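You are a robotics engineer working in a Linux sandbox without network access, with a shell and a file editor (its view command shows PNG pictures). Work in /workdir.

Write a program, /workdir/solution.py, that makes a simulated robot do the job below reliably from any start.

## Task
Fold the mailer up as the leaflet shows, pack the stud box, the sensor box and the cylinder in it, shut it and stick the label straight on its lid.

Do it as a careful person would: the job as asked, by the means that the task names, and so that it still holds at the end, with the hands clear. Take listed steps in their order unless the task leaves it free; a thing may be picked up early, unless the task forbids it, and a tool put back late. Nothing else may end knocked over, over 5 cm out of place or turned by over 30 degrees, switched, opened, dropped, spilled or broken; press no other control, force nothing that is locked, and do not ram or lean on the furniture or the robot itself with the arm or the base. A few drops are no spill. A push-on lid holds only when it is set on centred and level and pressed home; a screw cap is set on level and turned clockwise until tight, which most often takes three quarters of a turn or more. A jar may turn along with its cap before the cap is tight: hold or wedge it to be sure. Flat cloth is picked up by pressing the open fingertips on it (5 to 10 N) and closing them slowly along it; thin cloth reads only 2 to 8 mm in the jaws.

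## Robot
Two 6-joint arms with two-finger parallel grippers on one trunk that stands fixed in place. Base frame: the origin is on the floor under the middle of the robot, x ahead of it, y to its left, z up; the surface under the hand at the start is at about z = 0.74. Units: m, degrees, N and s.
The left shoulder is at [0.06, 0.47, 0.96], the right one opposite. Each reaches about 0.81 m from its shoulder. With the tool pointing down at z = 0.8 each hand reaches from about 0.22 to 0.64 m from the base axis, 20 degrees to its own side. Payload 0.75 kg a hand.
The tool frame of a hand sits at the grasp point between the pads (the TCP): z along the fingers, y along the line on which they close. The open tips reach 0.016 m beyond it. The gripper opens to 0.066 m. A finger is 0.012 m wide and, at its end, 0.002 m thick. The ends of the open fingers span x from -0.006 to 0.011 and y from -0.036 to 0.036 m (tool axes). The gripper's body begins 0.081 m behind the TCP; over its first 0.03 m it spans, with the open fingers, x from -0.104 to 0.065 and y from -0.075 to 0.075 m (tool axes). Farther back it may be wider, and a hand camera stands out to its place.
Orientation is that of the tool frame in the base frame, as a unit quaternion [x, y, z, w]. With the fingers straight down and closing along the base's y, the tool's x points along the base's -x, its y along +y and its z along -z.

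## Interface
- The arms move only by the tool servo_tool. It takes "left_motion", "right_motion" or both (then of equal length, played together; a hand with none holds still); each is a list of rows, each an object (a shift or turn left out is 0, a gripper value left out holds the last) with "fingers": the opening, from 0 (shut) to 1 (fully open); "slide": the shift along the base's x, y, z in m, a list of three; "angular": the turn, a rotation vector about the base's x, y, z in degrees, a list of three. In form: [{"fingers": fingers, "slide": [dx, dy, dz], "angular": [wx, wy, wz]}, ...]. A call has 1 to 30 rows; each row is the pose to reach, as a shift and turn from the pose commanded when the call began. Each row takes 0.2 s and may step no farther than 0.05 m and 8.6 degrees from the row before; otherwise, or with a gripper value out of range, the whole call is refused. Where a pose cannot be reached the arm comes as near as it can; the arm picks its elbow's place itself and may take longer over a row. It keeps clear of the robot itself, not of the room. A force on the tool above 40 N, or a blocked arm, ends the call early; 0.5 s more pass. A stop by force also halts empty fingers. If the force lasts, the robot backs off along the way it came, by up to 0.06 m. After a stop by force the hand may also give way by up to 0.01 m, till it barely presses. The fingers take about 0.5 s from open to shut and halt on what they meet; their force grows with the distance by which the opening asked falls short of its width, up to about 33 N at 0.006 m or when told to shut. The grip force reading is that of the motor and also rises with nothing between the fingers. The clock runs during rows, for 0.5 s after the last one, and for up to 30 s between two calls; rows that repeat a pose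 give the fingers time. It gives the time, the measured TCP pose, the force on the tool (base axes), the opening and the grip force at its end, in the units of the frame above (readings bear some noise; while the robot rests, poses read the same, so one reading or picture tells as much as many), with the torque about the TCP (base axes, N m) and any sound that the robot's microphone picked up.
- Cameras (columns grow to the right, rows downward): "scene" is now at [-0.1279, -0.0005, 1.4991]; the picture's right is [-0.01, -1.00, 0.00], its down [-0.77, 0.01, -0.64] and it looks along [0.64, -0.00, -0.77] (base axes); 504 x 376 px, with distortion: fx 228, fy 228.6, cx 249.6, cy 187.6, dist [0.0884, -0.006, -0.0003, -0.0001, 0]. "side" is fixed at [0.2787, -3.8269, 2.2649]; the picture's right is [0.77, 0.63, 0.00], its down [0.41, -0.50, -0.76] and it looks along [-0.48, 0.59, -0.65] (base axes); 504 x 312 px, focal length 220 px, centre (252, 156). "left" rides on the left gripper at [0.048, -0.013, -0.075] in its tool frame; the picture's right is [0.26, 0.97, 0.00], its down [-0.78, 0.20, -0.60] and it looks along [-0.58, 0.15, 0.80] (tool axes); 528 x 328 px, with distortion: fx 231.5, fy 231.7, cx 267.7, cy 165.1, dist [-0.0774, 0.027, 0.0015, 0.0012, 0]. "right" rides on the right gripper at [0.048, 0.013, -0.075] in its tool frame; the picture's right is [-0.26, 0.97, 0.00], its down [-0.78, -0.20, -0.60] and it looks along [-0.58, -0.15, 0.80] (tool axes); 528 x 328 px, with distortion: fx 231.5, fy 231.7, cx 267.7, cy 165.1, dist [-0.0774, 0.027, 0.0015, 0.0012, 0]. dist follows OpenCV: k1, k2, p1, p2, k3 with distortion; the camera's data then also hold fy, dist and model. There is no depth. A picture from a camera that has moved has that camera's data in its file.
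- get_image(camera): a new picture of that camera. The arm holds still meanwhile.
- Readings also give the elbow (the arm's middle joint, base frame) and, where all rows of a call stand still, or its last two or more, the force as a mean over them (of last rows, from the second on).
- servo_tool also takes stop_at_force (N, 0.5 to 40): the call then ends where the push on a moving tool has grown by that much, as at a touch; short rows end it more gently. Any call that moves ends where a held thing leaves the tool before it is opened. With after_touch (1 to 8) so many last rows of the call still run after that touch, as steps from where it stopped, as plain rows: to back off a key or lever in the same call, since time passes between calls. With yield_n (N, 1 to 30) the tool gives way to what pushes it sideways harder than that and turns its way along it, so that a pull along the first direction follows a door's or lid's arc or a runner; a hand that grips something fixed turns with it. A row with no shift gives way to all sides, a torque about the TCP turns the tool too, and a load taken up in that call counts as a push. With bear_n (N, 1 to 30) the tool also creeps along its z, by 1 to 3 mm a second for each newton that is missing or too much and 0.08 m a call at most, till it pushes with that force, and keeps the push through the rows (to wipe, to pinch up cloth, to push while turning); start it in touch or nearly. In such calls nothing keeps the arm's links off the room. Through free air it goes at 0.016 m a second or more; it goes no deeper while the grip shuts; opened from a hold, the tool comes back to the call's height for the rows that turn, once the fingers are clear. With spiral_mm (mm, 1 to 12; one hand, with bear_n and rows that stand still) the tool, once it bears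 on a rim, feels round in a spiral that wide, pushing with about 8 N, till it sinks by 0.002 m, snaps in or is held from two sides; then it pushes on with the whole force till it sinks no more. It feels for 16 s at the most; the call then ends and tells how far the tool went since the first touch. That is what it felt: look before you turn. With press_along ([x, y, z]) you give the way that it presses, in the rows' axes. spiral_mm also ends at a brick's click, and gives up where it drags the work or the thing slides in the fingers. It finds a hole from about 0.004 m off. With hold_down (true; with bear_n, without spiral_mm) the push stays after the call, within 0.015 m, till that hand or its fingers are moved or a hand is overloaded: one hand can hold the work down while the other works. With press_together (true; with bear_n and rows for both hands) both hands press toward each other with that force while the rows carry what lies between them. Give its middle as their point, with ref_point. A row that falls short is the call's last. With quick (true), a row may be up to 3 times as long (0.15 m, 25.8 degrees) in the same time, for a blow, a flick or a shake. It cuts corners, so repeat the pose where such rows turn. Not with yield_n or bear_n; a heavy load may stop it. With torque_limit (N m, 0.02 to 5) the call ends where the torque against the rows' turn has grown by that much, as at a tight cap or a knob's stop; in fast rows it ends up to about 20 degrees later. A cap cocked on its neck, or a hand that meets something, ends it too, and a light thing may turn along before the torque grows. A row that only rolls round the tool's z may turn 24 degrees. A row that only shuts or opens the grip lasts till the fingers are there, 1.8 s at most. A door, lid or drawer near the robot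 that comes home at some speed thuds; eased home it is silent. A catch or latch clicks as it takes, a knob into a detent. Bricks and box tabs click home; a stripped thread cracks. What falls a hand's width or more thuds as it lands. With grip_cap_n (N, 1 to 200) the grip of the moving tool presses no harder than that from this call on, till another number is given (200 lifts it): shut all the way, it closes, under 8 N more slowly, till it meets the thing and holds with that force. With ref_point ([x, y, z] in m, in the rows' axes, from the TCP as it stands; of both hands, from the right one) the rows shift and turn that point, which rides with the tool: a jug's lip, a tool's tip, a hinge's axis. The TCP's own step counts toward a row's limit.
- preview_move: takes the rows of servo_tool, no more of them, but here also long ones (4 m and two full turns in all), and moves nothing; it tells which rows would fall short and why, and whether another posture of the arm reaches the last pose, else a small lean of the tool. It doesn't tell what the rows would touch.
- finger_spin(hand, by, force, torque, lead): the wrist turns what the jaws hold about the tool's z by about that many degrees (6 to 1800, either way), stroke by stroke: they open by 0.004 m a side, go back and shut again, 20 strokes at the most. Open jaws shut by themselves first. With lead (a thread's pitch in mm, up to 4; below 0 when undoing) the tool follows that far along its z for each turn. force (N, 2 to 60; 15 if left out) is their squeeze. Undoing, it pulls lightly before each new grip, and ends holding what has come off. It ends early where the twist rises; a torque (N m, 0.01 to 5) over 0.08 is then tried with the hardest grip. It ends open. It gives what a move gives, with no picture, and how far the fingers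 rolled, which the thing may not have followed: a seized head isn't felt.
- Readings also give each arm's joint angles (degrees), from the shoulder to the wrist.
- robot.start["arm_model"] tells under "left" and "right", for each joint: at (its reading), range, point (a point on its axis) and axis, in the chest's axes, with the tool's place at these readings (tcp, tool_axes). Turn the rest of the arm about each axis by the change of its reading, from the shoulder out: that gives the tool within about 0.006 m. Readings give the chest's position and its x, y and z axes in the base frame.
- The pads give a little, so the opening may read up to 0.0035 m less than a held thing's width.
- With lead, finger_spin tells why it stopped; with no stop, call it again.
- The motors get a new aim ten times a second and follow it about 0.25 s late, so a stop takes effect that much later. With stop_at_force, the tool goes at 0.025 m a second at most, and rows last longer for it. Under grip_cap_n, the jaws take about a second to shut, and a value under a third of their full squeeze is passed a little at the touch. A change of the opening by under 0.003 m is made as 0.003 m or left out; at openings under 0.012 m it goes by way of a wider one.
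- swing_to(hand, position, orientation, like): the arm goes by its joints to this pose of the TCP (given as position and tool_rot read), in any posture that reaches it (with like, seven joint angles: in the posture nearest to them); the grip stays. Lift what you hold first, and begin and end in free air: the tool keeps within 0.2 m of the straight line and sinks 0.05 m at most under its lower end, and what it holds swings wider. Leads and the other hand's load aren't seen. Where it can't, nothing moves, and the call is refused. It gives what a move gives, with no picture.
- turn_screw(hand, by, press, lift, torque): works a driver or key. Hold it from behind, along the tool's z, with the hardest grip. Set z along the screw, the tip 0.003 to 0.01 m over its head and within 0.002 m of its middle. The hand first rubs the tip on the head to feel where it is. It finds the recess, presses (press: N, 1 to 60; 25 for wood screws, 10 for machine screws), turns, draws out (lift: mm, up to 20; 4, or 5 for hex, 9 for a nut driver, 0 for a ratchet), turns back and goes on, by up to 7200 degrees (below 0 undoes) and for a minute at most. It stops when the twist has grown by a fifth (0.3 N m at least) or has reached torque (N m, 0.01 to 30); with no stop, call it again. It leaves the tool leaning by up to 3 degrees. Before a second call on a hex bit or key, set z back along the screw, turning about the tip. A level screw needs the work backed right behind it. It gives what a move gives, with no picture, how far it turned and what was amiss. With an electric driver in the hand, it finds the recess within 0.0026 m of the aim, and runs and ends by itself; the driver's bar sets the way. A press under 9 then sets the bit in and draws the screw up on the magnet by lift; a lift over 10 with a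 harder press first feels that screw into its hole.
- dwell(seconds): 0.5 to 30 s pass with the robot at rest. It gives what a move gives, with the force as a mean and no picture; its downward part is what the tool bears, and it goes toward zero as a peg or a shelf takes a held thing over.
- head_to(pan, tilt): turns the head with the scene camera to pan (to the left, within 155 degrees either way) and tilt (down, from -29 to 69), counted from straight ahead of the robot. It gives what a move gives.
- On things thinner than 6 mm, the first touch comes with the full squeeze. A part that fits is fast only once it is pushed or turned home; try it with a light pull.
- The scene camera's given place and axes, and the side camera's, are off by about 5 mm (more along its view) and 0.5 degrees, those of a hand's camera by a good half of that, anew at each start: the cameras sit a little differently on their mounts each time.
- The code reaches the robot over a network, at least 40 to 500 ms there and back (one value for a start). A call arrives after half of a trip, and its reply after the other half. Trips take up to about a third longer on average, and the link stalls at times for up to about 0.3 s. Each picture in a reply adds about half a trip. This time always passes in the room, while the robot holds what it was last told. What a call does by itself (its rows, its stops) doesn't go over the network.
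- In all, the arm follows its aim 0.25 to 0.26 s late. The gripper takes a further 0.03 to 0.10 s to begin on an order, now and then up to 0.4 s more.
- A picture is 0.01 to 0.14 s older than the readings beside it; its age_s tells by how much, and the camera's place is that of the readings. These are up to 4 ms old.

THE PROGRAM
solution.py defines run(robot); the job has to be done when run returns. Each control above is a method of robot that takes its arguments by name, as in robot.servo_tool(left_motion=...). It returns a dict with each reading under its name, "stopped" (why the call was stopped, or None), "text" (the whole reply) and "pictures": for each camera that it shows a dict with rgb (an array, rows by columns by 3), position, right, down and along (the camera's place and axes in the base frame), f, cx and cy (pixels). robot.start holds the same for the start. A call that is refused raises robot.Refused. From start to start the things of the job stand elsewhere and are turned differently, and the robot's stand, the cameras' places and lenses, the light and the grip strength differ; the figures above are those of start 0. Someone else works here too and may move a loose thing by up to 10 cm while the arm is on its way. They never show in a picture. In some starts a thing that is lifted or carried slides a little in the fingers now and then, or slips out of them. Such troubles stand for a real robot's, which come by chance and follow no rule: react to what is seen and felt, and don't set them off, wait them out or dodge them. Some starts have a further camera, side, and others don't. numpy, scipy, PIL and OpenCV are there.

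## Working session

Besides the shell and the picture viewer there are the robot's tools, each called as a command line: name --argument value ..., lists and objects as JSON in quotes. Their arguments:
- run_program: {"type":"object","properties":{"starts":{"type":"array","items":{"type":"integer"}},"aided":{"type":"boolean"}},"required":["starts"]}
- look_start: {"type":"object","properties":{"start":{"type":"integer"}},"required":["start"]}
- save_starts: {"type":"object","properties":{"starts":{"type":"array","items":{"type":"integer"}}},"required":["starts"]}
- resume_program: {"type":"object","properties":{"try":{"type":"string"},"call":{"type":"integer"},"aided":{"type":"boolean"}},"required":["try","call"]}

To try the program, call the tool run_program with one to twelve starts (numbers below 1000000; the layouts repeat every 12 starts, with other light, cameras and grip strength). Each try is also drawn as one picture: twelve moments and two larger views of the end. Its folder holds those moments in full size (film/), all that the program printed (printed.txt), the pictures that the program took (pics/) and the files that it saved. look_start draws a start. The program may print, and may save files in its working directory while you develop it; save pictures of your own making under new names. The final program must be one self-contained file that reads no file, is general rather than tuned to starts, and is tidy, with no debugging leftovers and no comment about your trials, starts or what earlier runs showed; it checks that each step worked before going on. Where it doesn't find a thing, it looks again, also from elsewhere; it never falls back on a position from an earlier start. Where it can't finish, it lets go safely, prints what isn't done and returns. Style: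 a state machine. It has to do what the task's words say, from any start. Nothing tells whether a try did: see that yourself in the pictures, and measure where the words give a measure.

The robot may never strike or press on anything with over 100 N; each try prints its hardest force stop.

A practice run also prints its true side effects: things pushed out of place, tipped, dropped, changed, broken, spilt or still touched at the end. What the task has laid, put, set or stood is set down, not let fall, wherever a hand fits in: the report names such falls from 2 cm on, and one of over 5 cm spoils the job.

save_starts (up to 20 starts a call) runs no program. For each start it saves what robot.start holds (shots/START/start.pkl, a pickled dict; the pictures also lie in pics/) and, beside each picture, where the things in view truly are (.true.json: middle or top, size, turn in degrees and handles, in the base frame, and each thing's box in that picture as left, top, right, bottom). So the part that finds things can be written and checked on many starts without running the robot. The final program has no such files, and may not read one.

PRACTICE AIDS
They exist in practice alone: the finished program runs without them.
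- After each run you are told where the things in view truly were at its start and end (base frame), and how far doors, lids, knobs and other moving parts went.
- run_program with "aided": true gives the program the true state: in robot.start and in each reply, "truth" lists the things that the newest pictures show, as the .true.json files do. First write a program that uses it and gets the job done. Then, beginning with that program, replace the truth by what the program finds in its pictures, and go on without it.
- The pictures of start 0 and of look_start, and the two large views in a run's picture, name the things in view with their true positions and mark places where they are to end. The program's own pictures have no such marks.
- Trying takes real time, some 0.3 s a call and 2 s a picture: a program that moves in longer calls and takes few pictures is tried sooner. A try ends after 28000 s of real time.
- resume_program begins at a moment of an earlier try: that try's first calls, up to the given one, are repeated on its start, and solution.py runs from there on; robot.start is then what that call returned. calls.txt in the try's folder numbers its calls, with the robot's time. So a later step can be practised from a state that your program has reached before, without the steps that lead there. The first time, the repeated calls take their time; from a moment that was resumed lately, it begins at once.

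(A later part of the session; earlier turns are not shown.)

run_program --starts '[120,121,122,123,124,125,126,127,128,129,130,131]' --aided true

```text
start 120: the program ran to its end; ended at 1229 s after 722 calls; force stops 1, the hardest at 40 N; side effects: none; picture: runs/092_start120/film.png
truly, at the start (base frame, m): mailer middle [0.329, 0.059, 0.741], turned -108.0 degrees; stud box middle [0.405, 0.331, 0.749], turned 165.0 degrees; mailer inside top [0.333, 0.058, 0.743], turned -108.0 degrees; sensor box middle [0.588, 0.24, 0.748], turned -63.0 degrees; cylinder middle [0.439, 0.439, 0.748], turned 104.0 degrees; label middle [0.444, -0.253, 0.815], turned -125.0 degrees; mailer right outer wall middle [0.289, -0.064, 0.741], turned to -0.0 degrees (shut 90.0, open 0.0); mailer right wall top middle [0.278, -0.098, 0.741], turned to 0.0 degrees (shut 90.0, open 0.0); mailer right inner wall middle [0.267, -0.13, 0.741], turned to 0.0 degrees (shut 90.0, open 0.0); mailer right front ear middle [0.209, -0.028, 0.741], turned to -0.0 degrees (shut 90.0, open 0.0); mailer right back ear middle [0.374, -0.082, 0.741], turned to 0.0 degrees (shut 90.0, open 0.0); mailer front wall middle [0.246, 0.086, 0.741], turned to 0.0 degrees (shut 90.0, open 0.0); mailer back wall middle [0.413, 0.032, 0.741], turned to -0.0 degrees (shut 90.0, open 0.0); mailer right lid wing middle [0.461, -0.1, 0.741], turned to 0.0 degrees (shut 90.0, open 0.0); mailer lid middle [0.495, 0.005, 0.741], turned to -0.0 degrees (shut 90.0, open 0.0); mailer left inner wall middle [0.391, 0.249, 0.741], turned to 0.0 degrees (shut 90.0, open 0.0)
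truly, at the end (base frame, m): mailer middle [0.311, 0.116, 0.741], turned -88.0 degrees; stud box middle [0.299, 0.117, 0.752], turned -179.0 degrees; mailer inside top [0.315, 0.116, 0.743], turned -88.0 degrees; sensor box middle [0.302, 0.17, 0.751], turned 3.0 degrees; cylinder middle [0.299, 0.056, 0.751], turned 179.0 degrees; label middle [0.444, -0.253, 0.815], turned -125.0 degrees; mailer left lid wing middle [0.397, 0.228, 0.85], turned to 18.8 degrees (shut 90.0, open 0.0); mailer right lid wing middle [0.405, 0.01, 0.85], turned to 20.3 degrees (shut 90.0, open 0.0); mailer right wall top middle [0.315, 0.02, 0.805], turned to 83.8 degrees (shut 90.0, open 0.0); mailer left wall top middle [0.308, 0.211, 0.805], turned to 87.0 degrees (shut 90.0, open 0.0); mailer right outer wall middle [0.315, 0.017, 0.773], turned to 89.6 degrees (shut 90.0, open 0.0); mailer left outer wall middle [0.307, 0.214, 0.773], turned to 89.6 degrees (shut 90.0, open 0.0); mailer right inner wall middle [0.315, 0.024, 0.774], turned to 95.5 degrees (shut 90.0, open 0.0); mailer right back ear middle [0.347, 0.022, 0.772], turned to 89.5 degrees (shut 90.0, open 0.0); mailer left back ear middle [0.339, 0.212, 0.772], turned to 89.5 degrees (shut 90.0, open 0.0); mailer right front ear middle [0.283, 0.019, 0.772], turned to 89.5 degrees (shut 90.0, open 0.0)
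truly, parts that move: mailer right outer wall turns from 90 (shut) to 0 (open) degrees: -0 at the start, -0 to 90.5 on the way, 89.6 at the end; mailer right wall top turns from 90 (shut) to 0 (open) degrees: 0 at the start, 0 to 99.4 on the way, 83.8 at the end; mailer right inner wall turns from 90 (shut) to 0 (open) degrees: 0 at the start, 0 to 109.2 on the way, 95.5 at the end; mailer right front ear turns from 90 (shut) to 0 (open) degrees: -0 at the start, -31.4 to 148.1 on the way, 89.5 at the end; mailer right back ear turns from 90 (shut) to 0 (open) degrees: 0 at the start, -26.2 to 138.1 on the way, 89.5 at the end; mailer front wall turns from 90 (shut) to 0 (open) degrees: 0 at the start, 0 to 149.3 on the way, 89.3 at the end; mailer back wall turns from 90 (shut) to 0 (open) degrees: -0 at the start, -0 to 132.1 on the way, 89.5 at the end; mailer right lid wing turns from 90 (shut) to 0 (open) degrees: 0 at the start, -7.4 to 52.5 on the way, 20.3 at the end
@410 right lock: a move was cut short (stopped in row 4 (right hand): the force on the tool passed its limit at 40 
@548 wings: a move was cut short (out of reach)
@575 wings: a wing does not stay up
@614 wings: a wing does not stay up
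@653 wings: a wing does not stay up
@680 wings: a wing does not stay up
@708 flap: the flap does not stay bent
flap@691 flap@719 FAIL@719 Trouble('enough') t=1226 real=1550

start 121: the program ran to its end; ended at 1044 s after 578 calls; force stops 0; side effects: none; picture: runs/092_start121/film.png
truly, at the start (base frame, m): mailer middle [0.325, 0.04, 0.741], turned -77.0 degrees; stud box middle [0.446, 0.344, 0.749], turned 151.0 degrees; mailer inside top [0.329, 0.041, 0.743], turned -77.0 degrees; sensor box middle [0.436, 0.257, 0.748], turned -176.0 degrees; cylinder middle [0.215, 0.376, 0.748], turned -56.0 degrees; label middle [0.409, -0.29, 0.815], turned -105.0 degrees; mailer right front ear middle [0.268, -0.097, 0.741], turned to -0.0 degrees (shut 90.0, open 0.0); mailer right outer wall middle [0.355, -0.087, 0.741], turned to -0.0 degrees (shut 90.0, open 0.0); mailer front wall middle [0.239, 0.02, 0.741], turned to 0.0 degrees (shut 90.0, open 0.0); mailer right wall top middle [0.363, -0.121, 0.741], turned to 0.0 degrees (shut 90.0, open 0.0); mailer right inner wall middle [0.37, -0.154, 0.741], turned to 0.0 degrees (shut 90.0, open 0.0); mailer right back ear middle [0.437, -0.057, 0.741], turned to 0.0 degrees (shut 90.0, open 0.0); mailer back wall middle [0.411, 0.06, 0.741], turned to -0.0 degrees (shut 90.0, open 0.0); mailer left front ear middle [0.213, 0.137, 0.741], turned to -0.0 degrees (shut 90.0, open 0.0); mailer left outer wall middle [0.295, 0.166, 0.741], turned to -0.0 degrees (shut 90.0, open 0.0); mailer right lid wing middle [0.52, -0.027, 0.741], turned to 0.0 degrees (shut 90.0, open 0.0)
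truly, at the end (base frame, m): mailer middle [0.365, 0.084, 0.741], turned -89.0 degrees; stud box middle [0.368, 0.076, 0.752], turned -178.0 degrees; mailer inside top [0.369, 0.084, 0.743], turned -89.0 degrees; sensor box middle [0.367, 0.135, 0.751], turned -178.0 degrees; cylinder middle [0.215, 0.376, 0.748], turned -56.0 degrees; label middle [0.409, -0.29, 0.815], turned -105.0 degrees; label feeder middle [0.452, -0.301, 0.777], turned -105.0 degrees; mailer left wall top middle [0.363, 0.18, 0.805], turned to 84.9 degrees (shut 90.0, open 0.0); mailer left lid wing middle [0.46, 0.196, 0.843], turned to 0.9 degrees (shut 90.0, open 0.0); mailer left outer wall middle [0.363, 0.183, 0.773], turned to 89.6 degrees (shut 90.0, open 0.0); mailer left inner wall middle [0.363, 0.176, 0.774], turned to 94.4 degrees (shut 90.0, open 0.0); orange sensor plug middle [0.482, -0.673, 0.765], turned -90.0 degrees; mailer front wall middle [0.308, 0.084, 0.773], turned to 89.3 degrees (shut 90.0, open 0.0); yellow sensor lead middle [0.567, -0.6, 0.754]; mailer lid middle [0.462, 0.086, 0.843], turned to -44.8 degrees (shut 90.0, open 0.0); orange sensor plug middle [0.482, -0.727, 0.765], turned -90.0 degrees
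truly, parts that move: mailer right front ear turns from 90 (shut) to 0 (open) degrees: -0 at the start, -31.2 to 148.1 on the way, 89.5 at the end; mailer right outer wall turns from 90 (shut) to 0 (open) degrees: -0 at the start, -0 to 90.4 on the way, 89.6 at the end; mailer front wall turns from 90 (shut) to 0 (open) degrees: 0 at the start, 0 to 149.3 on the way, 89.3 at the end; mailer right wall top turns from 90 (shut) to 0 (open) degrees: 0 at the start, -3.1 to 99.1 on the way, 90.2 at the end; mailer right inner wall turns from 90 (shut) to 0 (open) degrees: 0 at the start, -0.1 to 110.3 on the way, 89.1 at the end; mailer right back ear turns from 90 (shut) to 0 (open) degrees: 0 at the start, -25.7 to 141.1 on the way, 89.5 at the end; mailer back wall turns from 90 (shut) to 0 (open) degrees: -0 at the start, -0 to 132.9 on the way, 89.1 at the end; mailer left front ear turns from 90 (shut) to 0 (open) degrees: -0 at the start, -31.2 to 154 on the way, 89.5 at the end
@42 make room: a move was cut short (stopped in row 3 (left hand): the held thing left the tool; the commanded pos
@500 pack: a move was cut short (out of reach)
@514 pack: a move was cut short (out of reach)
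@528 pack: a move was cut short (out of reach)
@542 pack: a move was cut short (out of reach)
@556 pack: a move was cut short (out of reach)
@570 pack: a move was cut short (out of reach)
@578 not done: the cylinder is not packed; the lid is not shut; the label is not stuck on
pack@553 pack@567 done@578 t=1044 real=1329

start 122: the program ran to its end; ended at 1332 s after 676 calls; force stops 5, the hardest at 44 N; side effects: spares label is still touched; picture: runs/092_start122/film.png
truly, at the start (base frame, m): mailer middle [0.291, 0.009, 0.741], turned -95.0 degrees; stud box middle [0.233, 0.347, 0.749], turned -79.0 degrees; mailer inside top [0.295, 0.009, 0.743], turned -95.0 degrees; sensor box middle [0.373, 0.317, 0.748], turned -90.0 degrees; cylinder middle [0.52, 0.319, 0.748], turned 50.0 degrees; label middle [0.449, -0.286, 0.815], turned -99.0 degrees; mailer back wall middle [0.379, 0.001, 0.741], turned to -0.0 degrees (shut 90.0, open 0.0); mailer right outer wall middle [0.279, -0.121, 0.741], turned to -0.0 degrees (shut 90.0, open 0.0); mailer front wall middle [0.204, 0.017, 0.741], turned to 0.0 degrees (shut 90.0, open 0.0); mailer right back ear middle [0.366, -0.119, 0.741], turned to 0.0 degrees (shut 90.0, open 0.0); mailer right wall top middle [0.276, -0.155, 0.741], turned to 0.0 degrees (shut 90.0, open 0.0); mailer left outer wall middle [0.303, 0.138, 0.741], turned to -0.0 degrees (shut 90.0, open 0.0); mailer right inner wall middle [0.272, -0.189, 0.741], turned to 0.0 degrees (shut 90.0, open 0.0); mailer lid middle [0.465, -0.007, 0.741], turned to -0.0 degrees (shut 90.0, open 0.0); mailer left back ear middle [0.389, 0.12, 0.741], turned to 0.0 degrees (shut 90.0, open 0.0); mailer left front ear middle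 [0.216, 0.136, 0.741], turned to -0.0 degrees (shut 90.0, open 0.0)
truly, at the end (base frame, m): mailer middle [0.344, 0.078, 0.741], turned -95.0 degrees; mailer inside top [0.348, 0.078, 0.743], turned -95.0 degrees; label middle [0.265, -0.468, 0.93], turned 47.0 degrees; mailer left wall top middle [0.352, 0.173, 0.804], turned to 91.1 degrees (shut 90.0, open 0.0); label feeder middle [0.494, -0.293, 0.777], turned -99.0 degrees; mailer left outer wall middle [0.352, 0.176, 0.773], turned to 89.6 degrees (shut 90.0, open 0.0); mailer left lid wing middle [0.352, 0.163, 0.779], turned to 95.1 degrees (shut 90.0, open 0.0); orange sensor plug middle [0.532, -0.573, 0.765], turned -90.0 degrees; mailer lid middle [0.344, 0.078, 0.802], turned to 91.3 degrees (shut 90.0, open 0.0); mailer front wall middle [0.287, 0.083, 0.773], turned to 89.2 degrees (shut 90.0, open 0.0); mailer tuck flap middle [0.29, 0.083, 0.772], turned to 88.3 degrees (shut 90.0, open 0.0); mailer back wall middle [0.399, 0.074, 0.773], turned to 91.1 degrees (shut 90.0, open 0.0)
truly, parts that move: mailer back wall turns from 90 (shut) to 0 (open) degrees: -0 at the start, -0 to 131.5 on the way, 91.1 at the end; mailer right outer wall turns from 90 (shut) to 0 (open) degrees: -0 at the start, -0 to 90.4 on the way, 89.6 at the end; mailer front wall turns from 90 (shut) to 0 (open) degrees: 0 at the start, 0 to 150.7 on the way, 89.2 at the end; mailer right back ear turns from 90 (shut) to 0 (open) degrees: 0 at the start, -20 to 139.4 on the way, 89.5 at the end; mailer right wall top turns from 90 (shut) to 0 (open) degrees: 0 at the start, -3.2 to 96.9 on the way, 90.5 at the end; mailer left outer wall turns from 90 (shut) to 0 (open) degrees: -0 at the start, -0 to 93.1 on the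 way, 89.6 at the end; mailer right inner wall turns from 90 (shut) to 0 (open) degrees: 0 at the start, 0 to 106.2 on the way, 88.8 at the end; mailer lid turns from 90 (shut) to 0 (open) degrees: -0 at the start, -81.2 to 91.3 on the way, 91.3 at the end
@46 make room: the cylinder is not where it was
@588 take label: the label is not where it was
@604 take label: a move was cut short (stopped in row 20 (right hand): the force on the tool passed its limit at 40
@620 take label: a move was cut short (stopped in row 20 (right hand): the force on the tool passed its limit at 40
@636 take label: a move was cut short (stopped in row 20 (right hand): the force on the tool passed its limit at 41
@652 take label: a move was cut short (stopped in row 20 (right hand): the force on the tool passed its limit at 44
@668 take label: a move was cut short (stopped in row 20 (right hand): the force on the tool passed its limit at 41
@676 not done: the label is not stuck on
take label@647 take label@663 done@676 t=1332 real=1682

start 123: the program ran to its end; ended at 1189 s after 709 calls; force stops 0; side effects: none; picture: runs/092_start123/film.png
truly, at the start (base frame, m): mailer middle [0.295, 0.027, 0.741], turned -82.0 degrees; stud box middle [0.332, 0.475, 0.749], turned 17.0 degrees; mailer inside top [0.299, 0.028, 0.743], turned -82.0 degrees; sensor box middle [0.39, 0.316, 0.748], turned 6.0 degrees; cylinder middle [0.604, 0.239, 0.748], turned -170.0 degrees; label middle [0.482, -0.27, 0.815], turned -108.0 degrees; mailer right back ear middle [0.398, -0.079, 0.741], turned to 0.0 degrees (shut 90.0, open 0.0); mailer right outer wall middle [0.314, -0.101, 0.741], turned to -0.0 degrees (shut 90.0, open 0.0); mailer right wall top middle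 [0.319, -0.136, 0.741], turned to 0.0 degrees (shut 90.0, open 0.0); mailer back wall middle [0.382, 0.04, 0.741], turned to -0.0 degrees (shut 90.0, open 0.0); mailer right inner wall middle [0.324, -0.17, 0.741], turned to 0.0 degrees (shut 90.0, open 0.0); mailer right lid wing middle [0.484, -0.056, 0.741], turned to 0.0 degrees (shut 90.0, open 0.0); mailer right front ear middle [0.227, -0.104, 0.741], turned to -0.0 degrees (shut 90.0, open 0.0); mailer lid middle [0.467, 0.053, 0.741], turned to -0.0 degrees (shut 90.0, open 0.0); mailer front wall middle [0.208, 0.014, 0.741], turned to 0.0 degrees (shut 90.0, open 0.0); mailer left inner wall middle [0.266, 0.224, 0.741], turned to 0.0 degrees (shut 90.0, open 0.0)
truly, at the end (base frame, m): mailer middle [0.343, 0.089, 0.741], turned -88.0 degrees; stud box middle [0.342, 0.083, 0.752], turned 3.0 degrees; mailer inside top [0.347, 0.089, 0.743], turned -88.0 degrees; sensor box middle [0.335, 0.141, 0.751], turned 4.0 degrees; cylinder middle [0.344, 0.028, 0.751], turned -178.0 degrees; label middle [0.482, -0.27, 0.815], turned -108.0 degrees; mailer left lid wing middle [0.419, 0.2, 0.856], turned to 23.2 degrees (shut 90.0, open 0.0); mailer right lid wing middle [0.428, -0.017, 0.855], turned to 18.3 degrees (shut 90.0, open 0.0); mailer right wall top middle [0.346, -0.006, 0.805], turned to 89.3 degrees (shut 90.0, open 0.0); mailer left wall top middle [0.339, 0.184, 0.805], turned to 83.7 degrees (shut 90.0, open 0.0); mailer right outer wall middle [0.347, -0.01, 0.773], turned to 89.6 degrees (shut 90.0, open 0.0); mailer left outer wall middle [0.339, 0.187, 0.773], turned to 89.6 degrees (shut 90.0, open 0.0); mailer right back ear middle [0.378, -0.005, 0.772], turned to 89.5 degrees (shut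 90.0, open 0.0); mailer right inner wall middle [0.346, -0.002, 0.774], turned to 90.0 degrees (shut 90.0, open 0.0); mailer left back ear middle [0.371, 0.185, 0.772], turned to 89.5 degrees (shut 90.0, open 0.0); mailer right front ear middle [0.315, -0.007, 0.772], turned to 89.5 degrees (shut 90.0, open 0.0)
truly, parts that move: mailer right back ear turns from 90 (shut) to 0 (open) degrees: 0 at the start, -5.7 to 141.2 on the way, 89.5 at the end; mailer right outer wall turns from 90 (shut) to 0 (open) degrees: -0 at the start, -0 to 90.4 on the way, 89.6 at the end; mailer right wall top turns from 90 (shut) to 0 (open) degrees: 0 at the start, 0 to 99.4 on the way, 89.3 at the end; mailer back wall turns from 90 (shut) to 0 (open) degrees: -0 at the start, -0 to 119.9 on the way, 89.4 at the end; mailer right inner wall turns from 90 (shut) to 0 (open) degrees: 0 at the start, -0.5 to 110.8 on the way, 90 at the end; mailer right lid wing turns from 90 (shut) to 0 (open) degrees: 0 at the start, 0 to 47.5 on the way, 18.3 at the end; mailer right front ear turns from 90 (shut) to 0 (open) degrees: -0 at the start, -37.8 to 149.8 on the way, 89.5 at the end; mailer lid turns from 90 (shut) to 0 (open) degrees: -0 at the start, -73.5 to 76.1 on the way, -32.6 at the end
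@129 back wall: the back wall did not swing over
@556 wings: a move was cut short (out of reach)
@583 wings: a wing does not stay up
@611 flap: the flap does not stay bent
@639 flap: the flap does not stay bent
@667 flap: the flap does not stay bent
@695 flap: the flap does not stay bent
flap@678 flap@706 FAIL@706 Trouble('enough') t=1186 real=1497

start 124: the program ran to its end; ended at 1444 s after 687 calls; force stops 1, the hardest at 40 N; side effects: spares label is still touched; picture: runs/092_start124/film.png
truly, at the start (base frame, m): mailer middle [0.293, 0.146, 0.741], turned -59.0 degrees; stud box middle [0.257, 0.369, 0.749], turned -54.0 degrees; mailer inside top [0.296, 0.148, 0.743], turned -59.0 degrees; sensor box middle [0.321, 0.484, 0.748], turned 52.0 degrees; cylinder middle [0.541, 0.376, 0.748], turned -81.0 degrees; label middle [0.262, -0.262, 0.815], turned -103.0 degrees; mailer right front ear middle [0.28, -0.001, 0.741], turned to -0.0 degrees (shut 90.0, open 0.0); mailer right outer wall middle [0.359, 0.035, 0.741], turned to -0.0 degrees (shut 90.0, open 0.0); mailer right wall top middle [0.377, 0.005, 0.741], turned to 0.0 degrees (shut 90.0, open 0.0); mailer right inner wall middle [0.395, -0.025, 0.741], turned to 0.0 degrees (shut 90.0, open 0.0); mailer front wall middle [0.217, 0.101, 0.741], turned to 0.0 degrees (shut 90.0, open 0.0); mailer right back ear middle [0.428, 0.088, 0.741], turned to 0.0 degrees (shut 90.0, open 0.0); mailer left lid wing middle [0.386, 0.33, 0.741], turned to 0.0 degrees (shut 90.0, open 0.0); mailer left back ear middle [0.305, 0.294, 0.741], turned to 0.0 degrees (shut 90.0, open 0.0); mailer back wall middle [0.368, 0.191, 0.741], turned to -0.0 degrees (shut 90.0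, open 0.0); mailer left inner wall middle [0.19, 0.317, 0.741], turned to 0.0 degrees (shut 90.0, open 0.0)
truly, at the end (base frame, m): stud box middle [0.38, 0.062, 0.752], turned -17.0 degrees; mailer inside top [0.388, 0.062, 0.743], turned -108.0 degrees; cylinder middle [0.362, 0.008, 0.751], turned -20.0 degrees; label middle [0.279, 0.458, 0.951], turned 160.0 degrees; label feeder middle [0.306, -0.273, 0.777], turned -103.0 degrees; orange sensor plug middle [0.532, -0.523, 0.765], turned -90.0 degrees; mailer left lid wing middle [0.408, 0.144, 0.821], turned to 96.8 degrees (shut 90.0, open 0.0); mailer left wall top middle [0.414, 0.154, 0.805], turned to 86.7 degrees (shut 90.0, open 0.0); orange sensor plug middle [0.532, -0.577, 0.765], turned -90.0 degrees; mailer tuck flap middle [0.332, 0.081, 0.86], turned to 67.4 degrees (shut 90.0, open 0.0); mailer left outer wall middle [0.415, 0.157, 0.773], turned to 89.6 degrees (shut 90.0, open 0.0); orange sensor plug middle [0.532, -0.623, 0.765], turned -90.0 degrees; mailer front wall middle [0.331, 0.081, 0.773], turned to 90.6 degrees (shut 90.0, open 0.0); mailer lid middle [0.396, 0.06, 0.839], turned to 50.1 degrees (shut 90.0, open 0.0); yellow sensor lead middle [0.617, -0.55, 0.754]; orange sensor plug middle [0.532, -0.723, 0.765], turned -90.0 degrees
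truly, parts that move: mailer right front ear turns from 90 (shut) to 0 (open) degrees: -0 at the start, -35.6 to 149.5 on the way, 89.5 at the end; mailer right outer wall turns from 90 (shut) to 0 (open) degrees: -0 at the start, -0.1 to 90.7 on the way, 89.7 at the end; mailer right wall top turns from 90 (shut) to 0 (open) degrees: 0 at the start, -3.1 to 83.6 on the way, 79.7 at the end; mailer right inner wall turns from 90 (shut) to 0 (open) degrees: 0 at the start, 0 to 111.1 on the way, 99.5 at the end; mailer front wall turns from 90 (shut) to 0 (open) degrees: 0 at the start, 0 to 150.3 on the way, 90.6 at the end; mailer right back ear turns from 90 (shut) to 0 (open) degrees: 0 at the start, -39 to 142.7 on the way, 89.5 at the end; mailer left lid wing turns from 90 (shut) to 0 (open) degrees: 0 at the start, -8.3 to 172 on the way, 96.8 at the end; mailer left back ear turns from 90 (shut) to 0 (open) degrees: 0 at the start, -39 to 137.3 on the way, 89.5 at the end
@388 right lock: a move was cut short (stopped in row 3 (right hand): the force on the tool passed its limit at 40 
@594 take label: the label is not where it was
@611 take label: the label is not where it was
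@628 take label: the label is not where it was
@645 take label: the label is not where it was
@662 take label: the label is not where it was
@679 take label: the label is not where it was
@687 not done: the label is not stuck on
take label@656 take label@673 done@687 t=1444 real=1772

start 125: the program ran to its end; ended at 1135 s after 624 calls; force stops 0; side effects: none; picture: runs/092_start125/film.png
truly, at the start (base frame, m): mailer middle [0.357, 0.131, 0.741], turned -115.0 degrees; stud box middle [0.568, 0.302, 0.749], turned 151.0 degrees; mailer inside top [0.361, 0.129, 0.743], turned -115.0 degrees; sensor box middle [0.306, 0.442, 0.748], turned 177.0 degrees; cylinder middle [0.535, 0.471, 0.748], turned -60.0 degrees; label middle [0.393, -0.263, 0.815], turned -88.0 degrees; mailer right outer wall middle [0.302, 0.013, 0.741], turned to -0.0 degrees (shut 90.0, open 0.0); mailer right wall top middle [0.287, -0.018, 0.741], turned to 0.0 degrees (shut 90.0, open 0.0); mailer right front ear middle [0.228, 0.059, 0.741], turned to -0.0 degrees (shut 90.0, open 0.0); mailer right inner wall middle [0.273, -0.049, 0.741], turned to 0.0 degrees (shut 90.0, open 0.0); mailer right back ear middle [0.385, -0.014, 0.741], turned to 0.0 degrees (shut 90.0, open 0.0); mailer left front ear middle [0.33, 0.277, 0.741], turned to -0.0 degrees (shut 90.0, open 0.0); mailer front wall middle [0.278, 0.168, 0.741], turned to 0.0 degrees (shut 90.0, open 0.0); mailer left inner wall middle [0.442, 0.311, 0.741], turned to 0.0 degrees (shut 90.0, open 0.0); mailer left wall top middle [0.427, 0.28, 0.741], turned to 0.0 degrees (shut 90.0, open 0.0); mailer left outer wall middle [0.412, 0.249, 0.741], turned to -0.0 degrees (shut 90.0, open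 0.0)
truly, at the end (base frame, m): mailer middle [0.346, 0.072, 0.741], turned -87.0 degrees; mailer inside top [0.35, 0.073, 0.743], turned -87.0 degrees; label middle [0.386, -0.274, 0.816], turned -81.0 degrees; mailer left wall top middle [0.341, 0.167, 0.805], turned to 87.7 degrees (shut 90.0, open 0.0); label feeder middle [0.438, -0.262, 0.777], turned -87.0 degrees; mailer left outer wall middle [0.341, 0.171, 0.773], turned to 89.6 degrees (shut 90.0, open 0.0); mailer left inner wall middle [0.341, 0.164, 0.774], turned to 91.7 degrees (shut 90.0, open 0.0); mailer left lid wing middle [0.342, 0.157, 0.779], turned to 96.1 degrees (shut 90.0, open 0.0); orange sensor plug middle [0.581, -0.523, 0.765], turned -90.0 degrees; mailer lid middle [0.346, 0.072, 0.802], turned to 91.3 degrees (shut 90.0, open 0.0); orange sensor plug middle [0.581, -0.577, 0.765], turned -90.0 degrees; mailer front wall middle [0.289, 0.07, 0.773], turned to 89.2 degrees (shut 90.0, open 0.0); orange sensor plug middle [0.581, -0.623, 0.765], turned -90.0 degrees; mailer back wall middle [0.401, 0.075, 0.773], turned to 91.2 degrees (shut 90.0, open 0.0)
truly, parts that move: mailer right outer wall turns from 90 (shut) to 0 (open) degrees: -0 at the start, -0 to 90.4 on the way, 89.6 at the end; mailer right wall top turns from 90 (shut) to 0 (open) degrees: 0 at the start, -1.6 to 99.1 on the way, 90.2 at the end; mailer right front ear turns from 90 (shut) to 0 (open) degrees: -0 at the start, -28.5 to 147.8 on the way, 89.5 at the end; mailer right inner wall turns from 90 (shut) to 0 (open) degrees: 0 at the start, 0 to 106.3 on the way, 89.2 at the end; mailer right back ear turns from 90 (shut) to 0 (open) degrees: 0 at the start, -31.8 to 138.7 on the way, 89.5 at the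 end; mailer left front ear turns from 90 (shut) to 0 (open) degrees: -0 at the start, -28.5 to 152.8 on the way, 89.5 at the end; mailer front wall turns from 90 (shut) to 0 (open) degrees: 0 at the start, 0 to 148.7 on the way, 89.2 at the end; mailer left inner wall turns from 90 (shut) to 0 (open) degrees: 0 at the start, 0 to 107.8 on the way, 91.7 at the end
@531 take label: the fingers have met the feeder
@548 take label: the label is not where it was
@565 take label: the label is not where it was
@582 take label: the label is not where it was
@599 take label: the label is not where it was
@616 take label: the label is not where it was
@624 not done: the label is not stuck on
take label@593 take label@610 done@624 t=1135 real=1427

start 126: the program ran to its end; ended at 1523 s after 793 calls; force stops 1, the hardest at 40 N; side effects: spares label is still touched; picture: runs/092_start126/film.png
truly, at the start (base frame, m): mailer middle [0.353, 0.106, 0.741], turned -125.0 degrees; stud box middle [0.276, 0.437, 0.749], turned -68.0 degrees; mailer inside top [0.356, 0.104, 0.743], turned -125.0 degrees; sensor box middle [0.507, 0.457, 0.748], turned -5.0 degrees; cylinder middle [0.37, 0.335, 0.748], turned 152.0 degrees; label middle [0.529, -0.299, 0.815], turned -53.0 degrees; mailer right outer wall middle [0.278, -0.001, 0.741], turned to -0.0 degrees (shut 90.0, open 0.0); mailer right wall top middle [0.258, -0.03, 0.741], turned to 0.0 degrees (shut 90.0, open 0.0); mailer right inner wall middle [0.239, -0.058, 0.741], turned to 0.0 degrees (shut 90.0, open 0.0); mailer right back ear middle [0.355, -0.042, 0.741], turned to 0.0 degrees (shut 90.0, open 0.0); mailer right front ear middle [0.213, 0.057, 0.741], turned to -0.0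 degrees (shut 90.0, open 0.0); mailer back wall middle [0.425, 0.056, 0.741], turned to -0.0 degrees (shut 90.0, open 0.0); mailer front wall middle [0.28, 0.156, 0.741], turned to 0.0 degrees (shut 90.0, open 0.0); mailer right lid wing middle [0.433, -0.084, 0.741], turned to 0.0 degrees (shut 90.0, open 0.0); mailer left front ear middle [0.35, 0.254, 0.741], turned to -0.0 degrees (shut 90.0, open 0.0); mailer lid middle [0.496, 0.006, 0.741], turned to -0.0 degrees (shut 90.0, open 0.0)
truly, at the end (base frame, m): mailer middle [0.346, 0.077, 0.741], turned -89.0 degrees; mailer inside top [0.35, 0.077, 0.743], turned -89.0 degrees; label middle [0.252, -0.402, 0.933], turned -160.0 degrees; mailer left wall top middle [0.345, 0.173, 0.805], turned to 88.2 degrees (shut 90.0, open 0.0); mailer left outer wall middle [0.345, 0.176, 0.773], turned to 89.6 degrees (shut 90.0, open 0.0); mailer left inner wall middle [0.345, 0.169, 0.774], turned to 91.2 degrees (shut 90.0, open 0.0); orange sensor plug middle [0.532, -0.573, 0.765], turned -90.0 degrees; label feeder middle [0.565, -0.273, 0.777], turned -53.0 degrees; mailer lid middle [0.346, 0.077, 0.802], turned to 91.2 degrees (shut 90.0, open 0.0); mailer front wall middle [0.289, 0.077, 0.773], turned to 89.2 degrees (shut 90.0, open 0.0); mailer back wall middle [0.402, 0.078, 0.773], turned to 91.2 degrees (shut 90.0, open 0.0)
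truly, parts that move: mailer right outer wall turns from 90 (shut) to 0 (open) degrees: -0 at the start, -0.1 to 90.6 on the way, 89.6 at the end; mailer right wall top turns from 90 (shut) to 0 (open) degrees: 0 at the start, -3.1 to 88.4 on the way, 86.9 at the end; mailer right inner wall turns from 90 (shut) to 0 (open) degrees: 0 at the start, 0 to 111.6 on the way, 92.4 at the end; mailer right back ear turns from 90 (shut) to 0 (open) degrees: 0 at the start, -25.3 to 141.7 on the way, 89.5 at the end; mailer right front ear turns from 90 (shut) to 0 (open) degrees: -0 at the start, -36 to 147.1 on the way, 89.5 at the end; mailer back wall turns from 90 (shut) to 0 (open) degrees: -0 at the start, -0 to 131.6 on the way, 91.2 at the end; mailer front wall turns from 90 (shut) to 0 (open) degrees: 0 at the start, 0 to 150.4 on the way, 89.2 at the end; mailer right lid wing turns from 90 (shut) to 0 (open) degrees: 0 at the start, -4.5 to 172 on the way, 95.6 at the end
@395 right lock: a move was cut short (stopped in row 4 (right hand): the force on the tool passed its limit at 40 
@615 take label: the label is not to be seen
@649 take label: the label is not to be seen
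@683 take label: the label is not to be seen
@717 take label: the label is not to be seen
@751 take label: the label is not to be seen
@785 take label: the label is not to be seen
@793 not done: the label is not stuck on
take label@728 take label@762 done@793 t=1523 real=1954

start 127: the program ran to its end; ended at 1345 s after 667 calls; force stops 0; side effects: none; picture: runs/092_start127/film.png
truly, at the start (base frame, m): mailer middle [0.318, 0.061, 0.741], turned -108.0 degrees; stud box middle [0.356, 0.418, 0.749], turned 167.0 degrees; mailer inside top [0.322, 0.06, 0.743], turned -108.0 degrees; sensor box middle [0.47, 0.433, 0.748], turned -75.0 degrees; cylinder middle [0.462, 0.315, 0.748], turned 156.0 degrees; label middle [0.329, -0.281, 0.815], turned -82.0 degrees; mailer right outer wall middle [0.279, -0.063, 0.741], turned to -0.0 degrees (shut 90.0, open 0.0); mailer right wall top middle [0.268, -0.096, 0.741], turned to 0.0 degrees (shut 90.0, open 0.0); mailer right back ear middle [0.364, -0.079, 0.741], turned to 0.0 degrees (shut 90.0, open 0.0); mailer right inner wall middle [0.258, -0.128, 0.741], turned to 0.0 degrees (shut 90.0, open 0.0); mailer left inner wall middle [0.378, 0.251, 0.741], turned to 0.0 degrees (shut 90.0, open 0.0); mailer back wall middle [0.402, 0.035, 0.741], turned to -0.0 degrees (shut 90.0, open 0.0); mailer front wall middle [0.234, 0.088, 0.741], turned to 0.0 degrees (shut 90.0, open 0.0); mailer left wall top middle [0.368, 0.219, 0.741], turned to 0.0 degrees (shut 90.0, open 0.0); mailer right lid wing middle [0.451, -0.097, 0.741], turned to 0.0 degrees (shut 90.0, open 0.0); mailer left outer wall middle [0.357, 0.185, 0.741], turned to -0.0 degrees (shut 90.0, open 0.0)
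truly, at the end (base frame, m): mailer middle [0.347, 0.086, 0.741], turned -88.0 degrees; mailer inside top [0.351, 0.086, 0.743], turned -88.0 degrees; label middle [0.33, -0.215, 0.8], turned 25.0 degrees; label feeder middle [0.374, -0.275, 0.777], turned -82.0 degrees; mailer left wall top middle [0.343, 0.181, 0.804], turned to 90.8 degrees (shut 90.0, open 0.0); mailer left outer wall middle [0.343, 0.184, 0.773], turned to 89.6 degrees (shut 90.0, open 0.0); mailer left inner wall middle [0.343, 0.177, 0.773], turned to 88.6 degrees (shut 90.0, open 0.0); orange sensor plug middle [0.531, -0.523, 0.765], turned -90.0 degrees; mailer left lid wing middle [0.345, 0.171, 0.779], turned to 95.5 degrees (shut 90.0, open 0.0); mailer lid middle [0.347, 0.086, 0.802], turned to 91.3 degrees (shut 90.0, open 0.0); mailer front wall middle [0.29, 0.084, 0.773], turned to 89.3 degrees (shut 90.0, open 0.0); mailer back wall middle [0.402, 0.088, 0.773], turned to 91.1 degrees (shut 90.0, open 0.0); yellow sensor lead middle [0.617, -0.55, 0.754]; orange sensor plug middle [0.531, -0.723, 0.765], turned -90.0 degrees
truly, parts that move: mailer right outer wall turns from 90 (shut) to 0 (open) degrees: -0 at the start, -0 to 90.4 on the way, 89.6 at the end; mailer right wall top turns from 90 (shut) to 0 (open) degrees: 0 at the start, -3.6 to 99 on the way, 88.3 at the end; mailer right back ear turns from 90 (shut) to 0 (open) degrees: 0 at the start, -22.8 to 141.3 on the way, 89.5 at the end; mailer right inner wall turns from 90 (shut) to 0 (open) degrees: 0 at the start, 0 to 110.9 on the way, 91.1 at the end; mailer left inner wall turns from 90 (shut) to 0 (open) degrees: 0 at the start, 0 to 109.8 on the way, 88.6 at the end; mailer back wall turns from 90 (shut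) to 0 (open) degrees: -0 at the start, -0 to 132.2 on the way, 91.1 at the end; mailer front wall turns from 90 (shut) to 0 (open) degrees: 0 at the start, 0 to 149.7 on the way, 89.3 at the end; mailer left wall top turns from 90 (shut) to 0 (open) degrees: 0 at the start, -4.9 to 96.3 on the way, 90.8 at the end
@552 take label: the fingers have met the feeder
@573 take label: the fingers have met the feeder
@608 take label: the label is not where it was
@625 take label: the label is not where it was
@642 take label: the label is not where it was
@659 take label: the label is not where it was
@667 not done: the label is not stuck on
take label@636 take label@653 done@667 t=1345 real=1645

start 128: the program ran to its end; ended at 706 s after 393 calls; force stops 1, the hardest at 40 N; side effects: none; picture: runs/092_start128/film.png
truly, at the start (base frame, m): mailer middle [0.322, 0.077, 0.741], turned -45.0 degrees; stud box middle [0.285, 0.408, 0.749], turned -96.0 degrees; mailer inside top [0.324, 0.08, 0.743], turned -45.0 degrees; sensor box middle [0.374, 0.44, 0.748], turned 115.0 degrees; cylinder middle [0.496, 0.471, 0.748], turned -9.0 degrees; label middle [0.491, -0.302, 0.815], turned -74.0 degrees; mailer front wall middle [0.26, 0.014, 0.741], turned to 0.0 degrees (shut 90.0, open 0.0); mailer right front ear middle [0.346, -0.069, 0.741], turned to -0.0 degrees (shut 90.0, open 0.0); mailer left lid wing middle [0.366, 0.279, 0.741], turned to 0.0 degrees (shut 90.0, open 0.0); mailer right outer wall middle [0.414, -0.015, 0.741], turned to -0.0 degrees (shut 90.0, open 0.0); mailer right wall top middle [0.439, -0.039, 0.741], turned to 0.0 degrees (shut 90.0, open 0.0); mailer back wall middle [0.383, 0.139, 0.741], turned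 to -0.0 degrees (shut 90.0, open 0.0); mailer left outer wall middle [0.229, 0.168, 0.741], turned to -0.0 degrees (shut 90.0, open 0.0); mailer left back ear middle [0.297, 0.223, 0.741], turned to 0.0 degrees (shut 90.0, open 0.0); mailer right back ear middle [0.468, 0.054, 0.741], turned to 0.0 degrees (shut 90.0, open 0.0); mailer right inner wall middle [0.463, -0.063, 0.741], turned to 0.0 degrees (shut 90.0, open 0.0)
truly, at the end (base frame, m): mailer middle [0.417, 0.057, 0.741], turned -80.0 degrees; stud box middle [0.285, 0.408, 0.749], turned -96.0 degrees; mailer inside top [0.421, 0.058, 0.743], turned -80.0 degrees; sensor box middle [0.374, 0.44, 0.748], turned 115.0 degrees; cylinder middle [0.496, 0.471, 0.748], turned -9.0 degrees; label middle [0.491, -0.302, 0.815], turned -74.0 degrees; mailer left inner wall middle [0.381, 0.253, 0.742], turned to -0.0 degrees (shut 90.0, open 0.0); mailer left wall top middle [0.387, 0.219, 0.742], turned to 0.3 degrees (shut 90.0, open 0.0); mailer left front ear middle [0.328, 0.162, 0.769], turned to -11.0 degrees (shut 90.0, open 0.0); mailer left outer wall middle [0.394, 0.185, 0.742], turned to 0.0 degrees (shut 90.0, open 0.0); label feeder middle [0.534, -0.29, 0.777], turned -74.0 degrees; mailer left back ear middle [0.469, 0.188, 0.765], turned to -6.5 degrees (shut 90.0, open 0.0); orange sensor plug middle [0.532, -0.573, 0.765], turned -90.0 degrees; mailer left lid wing middle [0.54, 0.191, 0.805], turned to -0.3 degrees (shut 90.0, open 0.0); orange sensor plug middle [0.532, -0.627, 0.765], turned -90.0 degrees; mailer right inner wall middle [0.453, -0.139, 0.742], turned to 0.1 degrees (shut 90.0, open 0.0)
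truly, parts that move: mailer front wall turns from 90 (shut) to 0 (open) degrees: 0 at the start, 0 to 147.6 on the way, 75.1 at the end; mailer right front ear turns from 90 (shut) to 0 (open) degrees: -0 at the start, -26.5 to 0.1 on the way, -11 at the end; mailer left lid wing turns from 90 (shut) to 0 (open) degrees: 0 at the start, -1.8 to 8.4 on the way, -0.3 at the end; mailer right outer wall turns from 90 (shut) to 0 (open) degrees: -0 at the start, -1.2 to 0.4 on the way, 0 at the end; mailer right wall top turns from 90 (shut) to 0 (open) degrees: 0 at the start, 0 to 0.7 on the way, 0.1 at the end; mailer back wall turns from 90 (shut) to 0 (open) degrees: -0 at the start, -0 to 132.3 on the way, 56.9 at the end; mailer left outer wall turns from 90 (shut) to 0 (open) degrees: -0 at the start, -0 to 0.3 on the way, 0 at the end; mailer left back ear turns from 90 (shut) to 0 (open) degrees: 0 at the start, -23.1 to 0.2 on the way, -6.5 at the end
@212 right ears: the right back ear does not stay in
@260 right ears: the right back ear does not stay in
@306 right ears: the right back ear does not stay in
@345 right ears: the right hand cannot reach [ 0.5 -0.   0.8]
@366 right ears: the right hand cannot reach [ 0.5 -0.   0.8]
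@385 right ears: the right hand cannot reach [ 0.5 -0.   0.8]
@393 not done: the mailer is not folded up; the stud box is not packed; the sensor box is not packed; the cylinder 
right ears@356 right ears@377 done@393 t=706 real=878

start 129: the program ran to its end; ended at 1201 s after 658 calls; force stops 0; side effects: none; picture: runs/092_start129/film.png
truly, at the start (base frame, m): mailer middle [0.34, 0.113, 0.741], turned -105.0 degrees; stud box middle [0.487, 0.424, 0.749], turned -35.0 degrees; mailer inside top [0.343, 0.112, 0.743], turned -105.0 degrees; sensor box middle [0.281, 0.397, 0.748], turned -134.0 degrees; cylinder middle [0.52, 0.246, 0.748], turned -135.0 degrees; label middle [0.311, -0.325, 0.815], turned -88.0 degrees; mailer right outer wall middle [0.305, -0.012, 0.741], turned to -0.0 degrees (shut 90.0, open 0.0); mailer right wall top middle [0.296, -0.046, 0.741], turned to 0.0 degrees (shut 90.0, open 0.0); mailer right front ear middle [0.224, 0.02, 0.741], turned to -0.0 degrees (shut 90.0, open 0.0); mailer right inner wall middle [0.287, -0.079, 0.741], turned to 0.0 degrees (shut 90.0, open 0.0); mailer right back ear middle [0.392, -0.025, 0.741], turned to 0.0 degrees (shut 90.0, open 0.0); mailer front wall middle [0.255, 0.136, 0.741], turned to 0.0 degrees (shut 90.0, open 0.0); mailer back wall middle [0.425, 0.09, 0.741], turned to -0.0 degrees (shut 90.0, open 0.0); mailer left inner wall middle [0.392, 0.305, 0.741], turned to 0.0 degrees (shut 90.0, open 0.0); mailer right lid wing middle [0.479, -0.039, 0.741], turned to 0.0 degrees (shut 90.0, open 0.0); mailer left wall top middle [0.383, 0.272, 0.741], turned to 0.0 degrees (shut 90.0, open 0.0)
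truly, at the end (base frame, m): mailer middle [0.349, -0.064, 0.741], turned -96.0 degrees; stud box middle [0.345, -0.068, 0.752], turned -5.0 degrees; sensor box middle [0.348, -0.01, 0.751], turned 176.0 degrees; cylinder middle [0.329, -0.123, 0.751], turned 171.0 degrees; label middle [0.3, -0.333, 0.815], turned -85.0 degrees; label feeder middle [0.355, -0.324, 0.777], turned -87.0 degrees; mailer right lid wing middle [0.339, -0.15, 0.823], turned to 92.6 degrees (shut 90.0, open 0.0); mailer right wall top middle [0.339, -0.159, 0.805], turned to 89.9 degrees (shut 90.0, open 0.0); mailer right outer wall middle [0.338, -0.162, 0.773], turned to 89.6 degrees (shut 90.0, open 0.0); mailer right front ear middle [0.308, -0.156, 0.771], turned to 89.5 degrees (shut 90.0, open 0.0); mailer right inner wall middle [0.339, -0.155, 0.774], turned to 89.4 degrees (shut 90.0, open 0.0); orange sensor plug middle [0.531, -0.573, 0.765], turned -90.0 degrees; orange sensor plug middle [0.531, -0.627, 0.765], turned -90.0 degrees; mailer tuck flap middle [0.296, -0.059, 0.865], turned to 62.6 degrees (shut 90.0, open 0.0); mailer lid middle [0.363, -0.066, 0.84], turned to 49.3 degrees (shut 90.0, open 0.0); mailer front wall middle [0.293, -0.059, 0.773], turned to 90.7 degrees (shut 90.0, open 0.0)
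truly, parts that move: mailer right outer wall turns from 90 (shut) to 0 (open) degrees: -0 at the start, -0 to 90.4 on the way, 89.6 at the end; mailer right wall top turns from 90 (shut) to 0 (open) degrees: 0 at the start, -3.6 to 98.7 on the way, 89.9 at the end; mailer right front ear turns from 90 (shut) to 0 (open) degrees: -0 at the start, -38.3 to 152 on the way, 89.5 at the end; mailer right inner wall turns from 90 (shut) to 0 (open) degrees: 0 at the start, 0 to 107 on the way, 89.4 at the end; mailer right back ear turns from 90 (shut) to 0 (open) degrees: 0 at the start, -44.3 to 139.4 on the way, 89.5 at the end; mailer front wall turns from 90 (shut) to 0 (open) degrees: 0 at the start, 0 to 151 on the way, 90.7 at the end; mailer back wall turns from 90 (shut) to 0 (open) degrees: -0 at the start, -0 to 132.4 on the way, 90.1 at the end; mailer left inner wall turns from 90 (shut) to 0 (open) degrees: 0 at the start, 0 to 110.3 on the way, 92.5 at the end
@509 wings: the mailer is not to be seen
@555 take label: the fingers have met the feeder
@576 take label: the fingers have met the feeder
@599 take label: the fingers have met the feeder
@616 take label: the label is not where it was
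@633 take label: the label is not where it was
@650 take label: the label is not where it was
@658 not done: the label is not stuck on
take label@627 take label@644 done@658 t=1201 real=1475

start 130: the program ran to its end; ended at 1531 s after 732 calls; force stops 0; side effects: spares label is still touched; spares label does not stay where it was left; picture: runs/092_start130/film.png
truly, at the start (base frame, m): mailer middle [0.317, 0.01, 0.741], turned -98.0 degrees; stud box middle [0.335, 0.349, 0.749], turned -84.0 degrees; mailer inside top [0.321, 0.01, 0.743], turned -98.0 degrees; sensor box middle [0.548, 0.226, 0.748], turned 166.0 degrees; cylinder middle [0.428, 0.443, 0.748], turned 1.0 degrees; label middle [0.412, -0.266, 0.815], turned -126.0 degrees; mailer front wall middle [0.23, 0.023, 0.741], turned to 0.0 degrees (shut 90.0, open 0.0); mailer right outer wall middle [0.299, -0.118, 0.741], turned to -0.0 degrees (shut 90.0, open 0.0); mailer right front ear middle [0.214, -0.096, 0.741], turned to -0.0 degrees (shut 90.0, open 0.0); mailer back wall middle [0.404, -0.002, 0.741], turned to -0.0 degrees (shut 90.0, open 0.0); mailer right wall top middle [0.294, -0.153, 0.741], turned to 0.0 degrees (shut 90.0, open 0.0); mailer right back ear middle [0.386, -0.121, 0.741], turned to 0.0 degrees (shut 90.0, open 0.0); mailer left front ear middle [0.247, 0.141, 0.741], turned to -0.0 degrees (shut 90.0, open 0.0); mailer left outer wall middle [0.335, 0.139, 0.741], turned to -0.0 degrees (shut 90.0, open 0.0); mailer right inner wall middle [0.289, -0.187, 0.741], turned to 0.0 degrees (shut 90.0, open 0.0); mailer left back ear middle [0.419, 0.117, 0.741], turned to 0.0 degrees (shut 90.0, open 0.0)
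truly, at the end (base frame, m): mailer middle [0.345, 0.081, 0.741], turned -93.0 degrees; mailer inside top [0.349, 0.081, 0.743], turned -93.0 degrees; label middle [0.285, -0.459, 0.936], turned 17.0 degrees; label feeder middle [0.449, -0.292, 0.777], turned -126.0 degrees; mailer left wall top middle [0.35, 0.176, 0.805], turned to 88.3 degrees (shut 90.0, open 0.0); mailer left outer wall middle [0.35, 0.18, 0.773], turned to 89.6 degrees (shut 90.0, open 0.0); orange sensor plug middle [0.531, -0.573, 0.765], turned -90.0 degrees; mailer lid middle [0.345, 0.081, 0.802], turned to 91.2 degrees (shut 90.0, open 0.0); mailer front wall middle [0.288, 0.084, 0.773], turned to 89.2 degrees (shut 90.0, open 0.0); mailer back wall middle [0.4, 0.078, 0.773], turned to 91.2 degrees (shut 90.0, open 0.0)
truly, parts that move: mailer front wall turns from 90 (shut) to 0 (open) degrees: 0 at the start, 0 to 151.4 on the way, 89.2 at the end; mailer right outer wall turns from 90 (shut) to 0 (open) degrees: -0 at the start, -0.1 to 90.4 on the way, 89.6 at the end; mailer right front ear turns from 90 (shut) to 0 (open) degrees: -0 at the start, -40.1 to 155.8 on the way, 89.5 at the end; mailer back wall turns from 90 (shut) to 0 (open) degrees: -0 at the start, -0 to 131.2 on the way, 91.2 at the end; mailer right wall top turns from 90 (shut) to 0 (open) degrees: 0 at the start, 0 to 99.4 on the way, 88.8 at the end; mailer right back ear turns from 90 (shut) to 0 (open) degrees: 0 at the start, -18.4 to 138.7 on the way, 89.5 at the end; mailer left front ear turns from 90 (shut) to 0 (open) degrees: -0 at the start, -40.1 to 148 on the way, 89.5 at the end; mailer left outer wall turns from 90 (shut) to 0 (open) degrees: -0 at the start, -0 to 91.5 on the way, 89.6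 at the end
@577 take label: the label is not where it was
@588 take label: the label is not where it was
@604 take label: the fingers have met the feeder
@656 take label: the label is not to be seen
@690 take label: the label is not to be seen
@724 take label: the label is not to be seen
@732 not done: the label is not stuck on
take label@667 take label@701 done@732 t=1531 real=1896

start 131: the program ran to its end; ended at 1233 s after 666 calls; force stops 0; side effects: none; picture: runs/092_start131/film.png
truly, at the start (base frame, m): mailer middle [0.307, 0.045, 0.741], turned -88.0 degrees; stud box middle [0.276, 0.355, 0.749], turned -68.0 degrees; mailer inside top [0.311, 0.045, 0.743], turned -88.0 degrees; sensor box middle [0.373, 0.356, 0.748], turned -68.0 degrees; cylinder middle [0.478, 0.301, 0.748], turned -88.0 degrees; label middle [0.282, -0.276, 0.815], turned -82.0 degrees; mailer right outer wall middle [0.311, -0.085, 0.741], turned to -0.0 degrees (shut 90.0, open 0.0); mailer right front ear middle [0.224, -0.078, 0.741], turned to -0.0 degrees (shut 90.0, open 0.0); mailer right wall top middle [0.312, -0.12, 0.741], turned to 0.0 degrees (shut 90.0, open 0.0); mailer front wall middle [0.22, 0.042, 0.741], turned to 0.0 degrees (shut 90.0, open 0.0); mailer right back ear middle [0.397, -0.073, 0.741], turned to 0.0 degrees (shut 90.0, open 0.0); mailer left inner wall middle [0.302, 0.244, 0.741], turned to 0.0 degrees (shut 90.0, open 0.0); mailer right inner wall middle [0.313, -0.154, 0.741], turned to 0.0 degrees (shut 90.0, open 0.0); mailer back wall middle [0.396, 0.047, 0.741], turned to -0.0 degrees (shut 90.0, open 0.0); mailer left wall top middle [0.303, 0.209, 0.741], turned to 0.0 degrees (shut 90.0, open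 0.0); mailer left outer wall middle [0.304, 0.175, 0.741], turned to -0.0 degrees (shut 90.0, open 0.0)
truly, at the end (base frame, m): mailer inside top [0.359, 0.08, 0.743], turned -91.0 degrees; label middle [0.254, -0.37, 0.74], turned -14.0 degrees; label feeder middle [0.326, -0.271, 0.777], turned -81.0 degrees; mailer left wall top middle [0.356, 0.175, 0.804], turned to 91.9 degrees (shut 90.0, open 0.0); mailer left outer wall middle [0.356, 0.178, 0.773], turned to 89.6 degrees (shut 90.0, open 0.0); mailer left inner wall middle [0.356, 0.171, 0.773], turned to 87.4 degrees (shut 90.0, open 0.0); mailer left lid wing middle [0.357, 0.164, 0.779], turned to 95.5 degrees (shut 90.0, open 0.0); orange sensor plug middle [0.531, -0.573, 0.765], turned -90.0 degrees; mailer lid middle [0.355, 0.08, 0.802], turned to 91.2 degrees (shut 90.0, open 0.0); mailer front wall middle [0.298, 0.081, 0.773], turned to 89.2 degrees (shut 90.0, open 0.0); mailer back wall middle [0.411, 0.079, 0.773], turned to 91.2 degrees (shut 90.0, open 0.0)
truly, parts that move: mailer right outer wall turns from 90 (shut) to 0 (open) degrees: -0 at the start, -0 to 90.4 on the way, 89.6 at the end; mailer right front ear turns from 90 (shut) to 0 (open) degrees: -0 at the start, -32.7 to 148.5 on the way, 89.5 at the end; mailer right wall top turns from 90 (shut) to 0 (open) degrees: 0 at the start, 0 to 99.4 on the way, 91 at the end; mailer front wall turns from 90 (shut) to 0 (open) degrees: 0 at the start, 0 to 149.6 on the way, 89.2 at the end; mailer right back ear turns from 90 (shut) to 0 (open) degrees: 0 at the start, -17.3 to 142.4 on the way, 89.5 at the end; mailer left inner wall turns from 90 (shut) to 0 (open) degrees: 0 at the start, 0 to 107 on the way, 87.4 at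 the end; mailer right inner wall turns from 90 (shut) to 0 (open) degrees: 0 at the start, 0 to 105.6 on the way, 88.4 at the end; mailer back wall turns from 90 (shut) to 0 (open) degrees: -0 at the start, -0 to 151 on the way, 91.2 at the end
@573 take label: the fingers have met the feeder
@590 take label: the label is not where it was
@607 take label: the label is not where it was
@624 take label: the label is not where it was
@641 take label: the label is not where it was
@658 take label: the label is not where it was
@666 not done: the label is not stuck on
take label@635 take label@652 done@666 t=1233 real=1485
```

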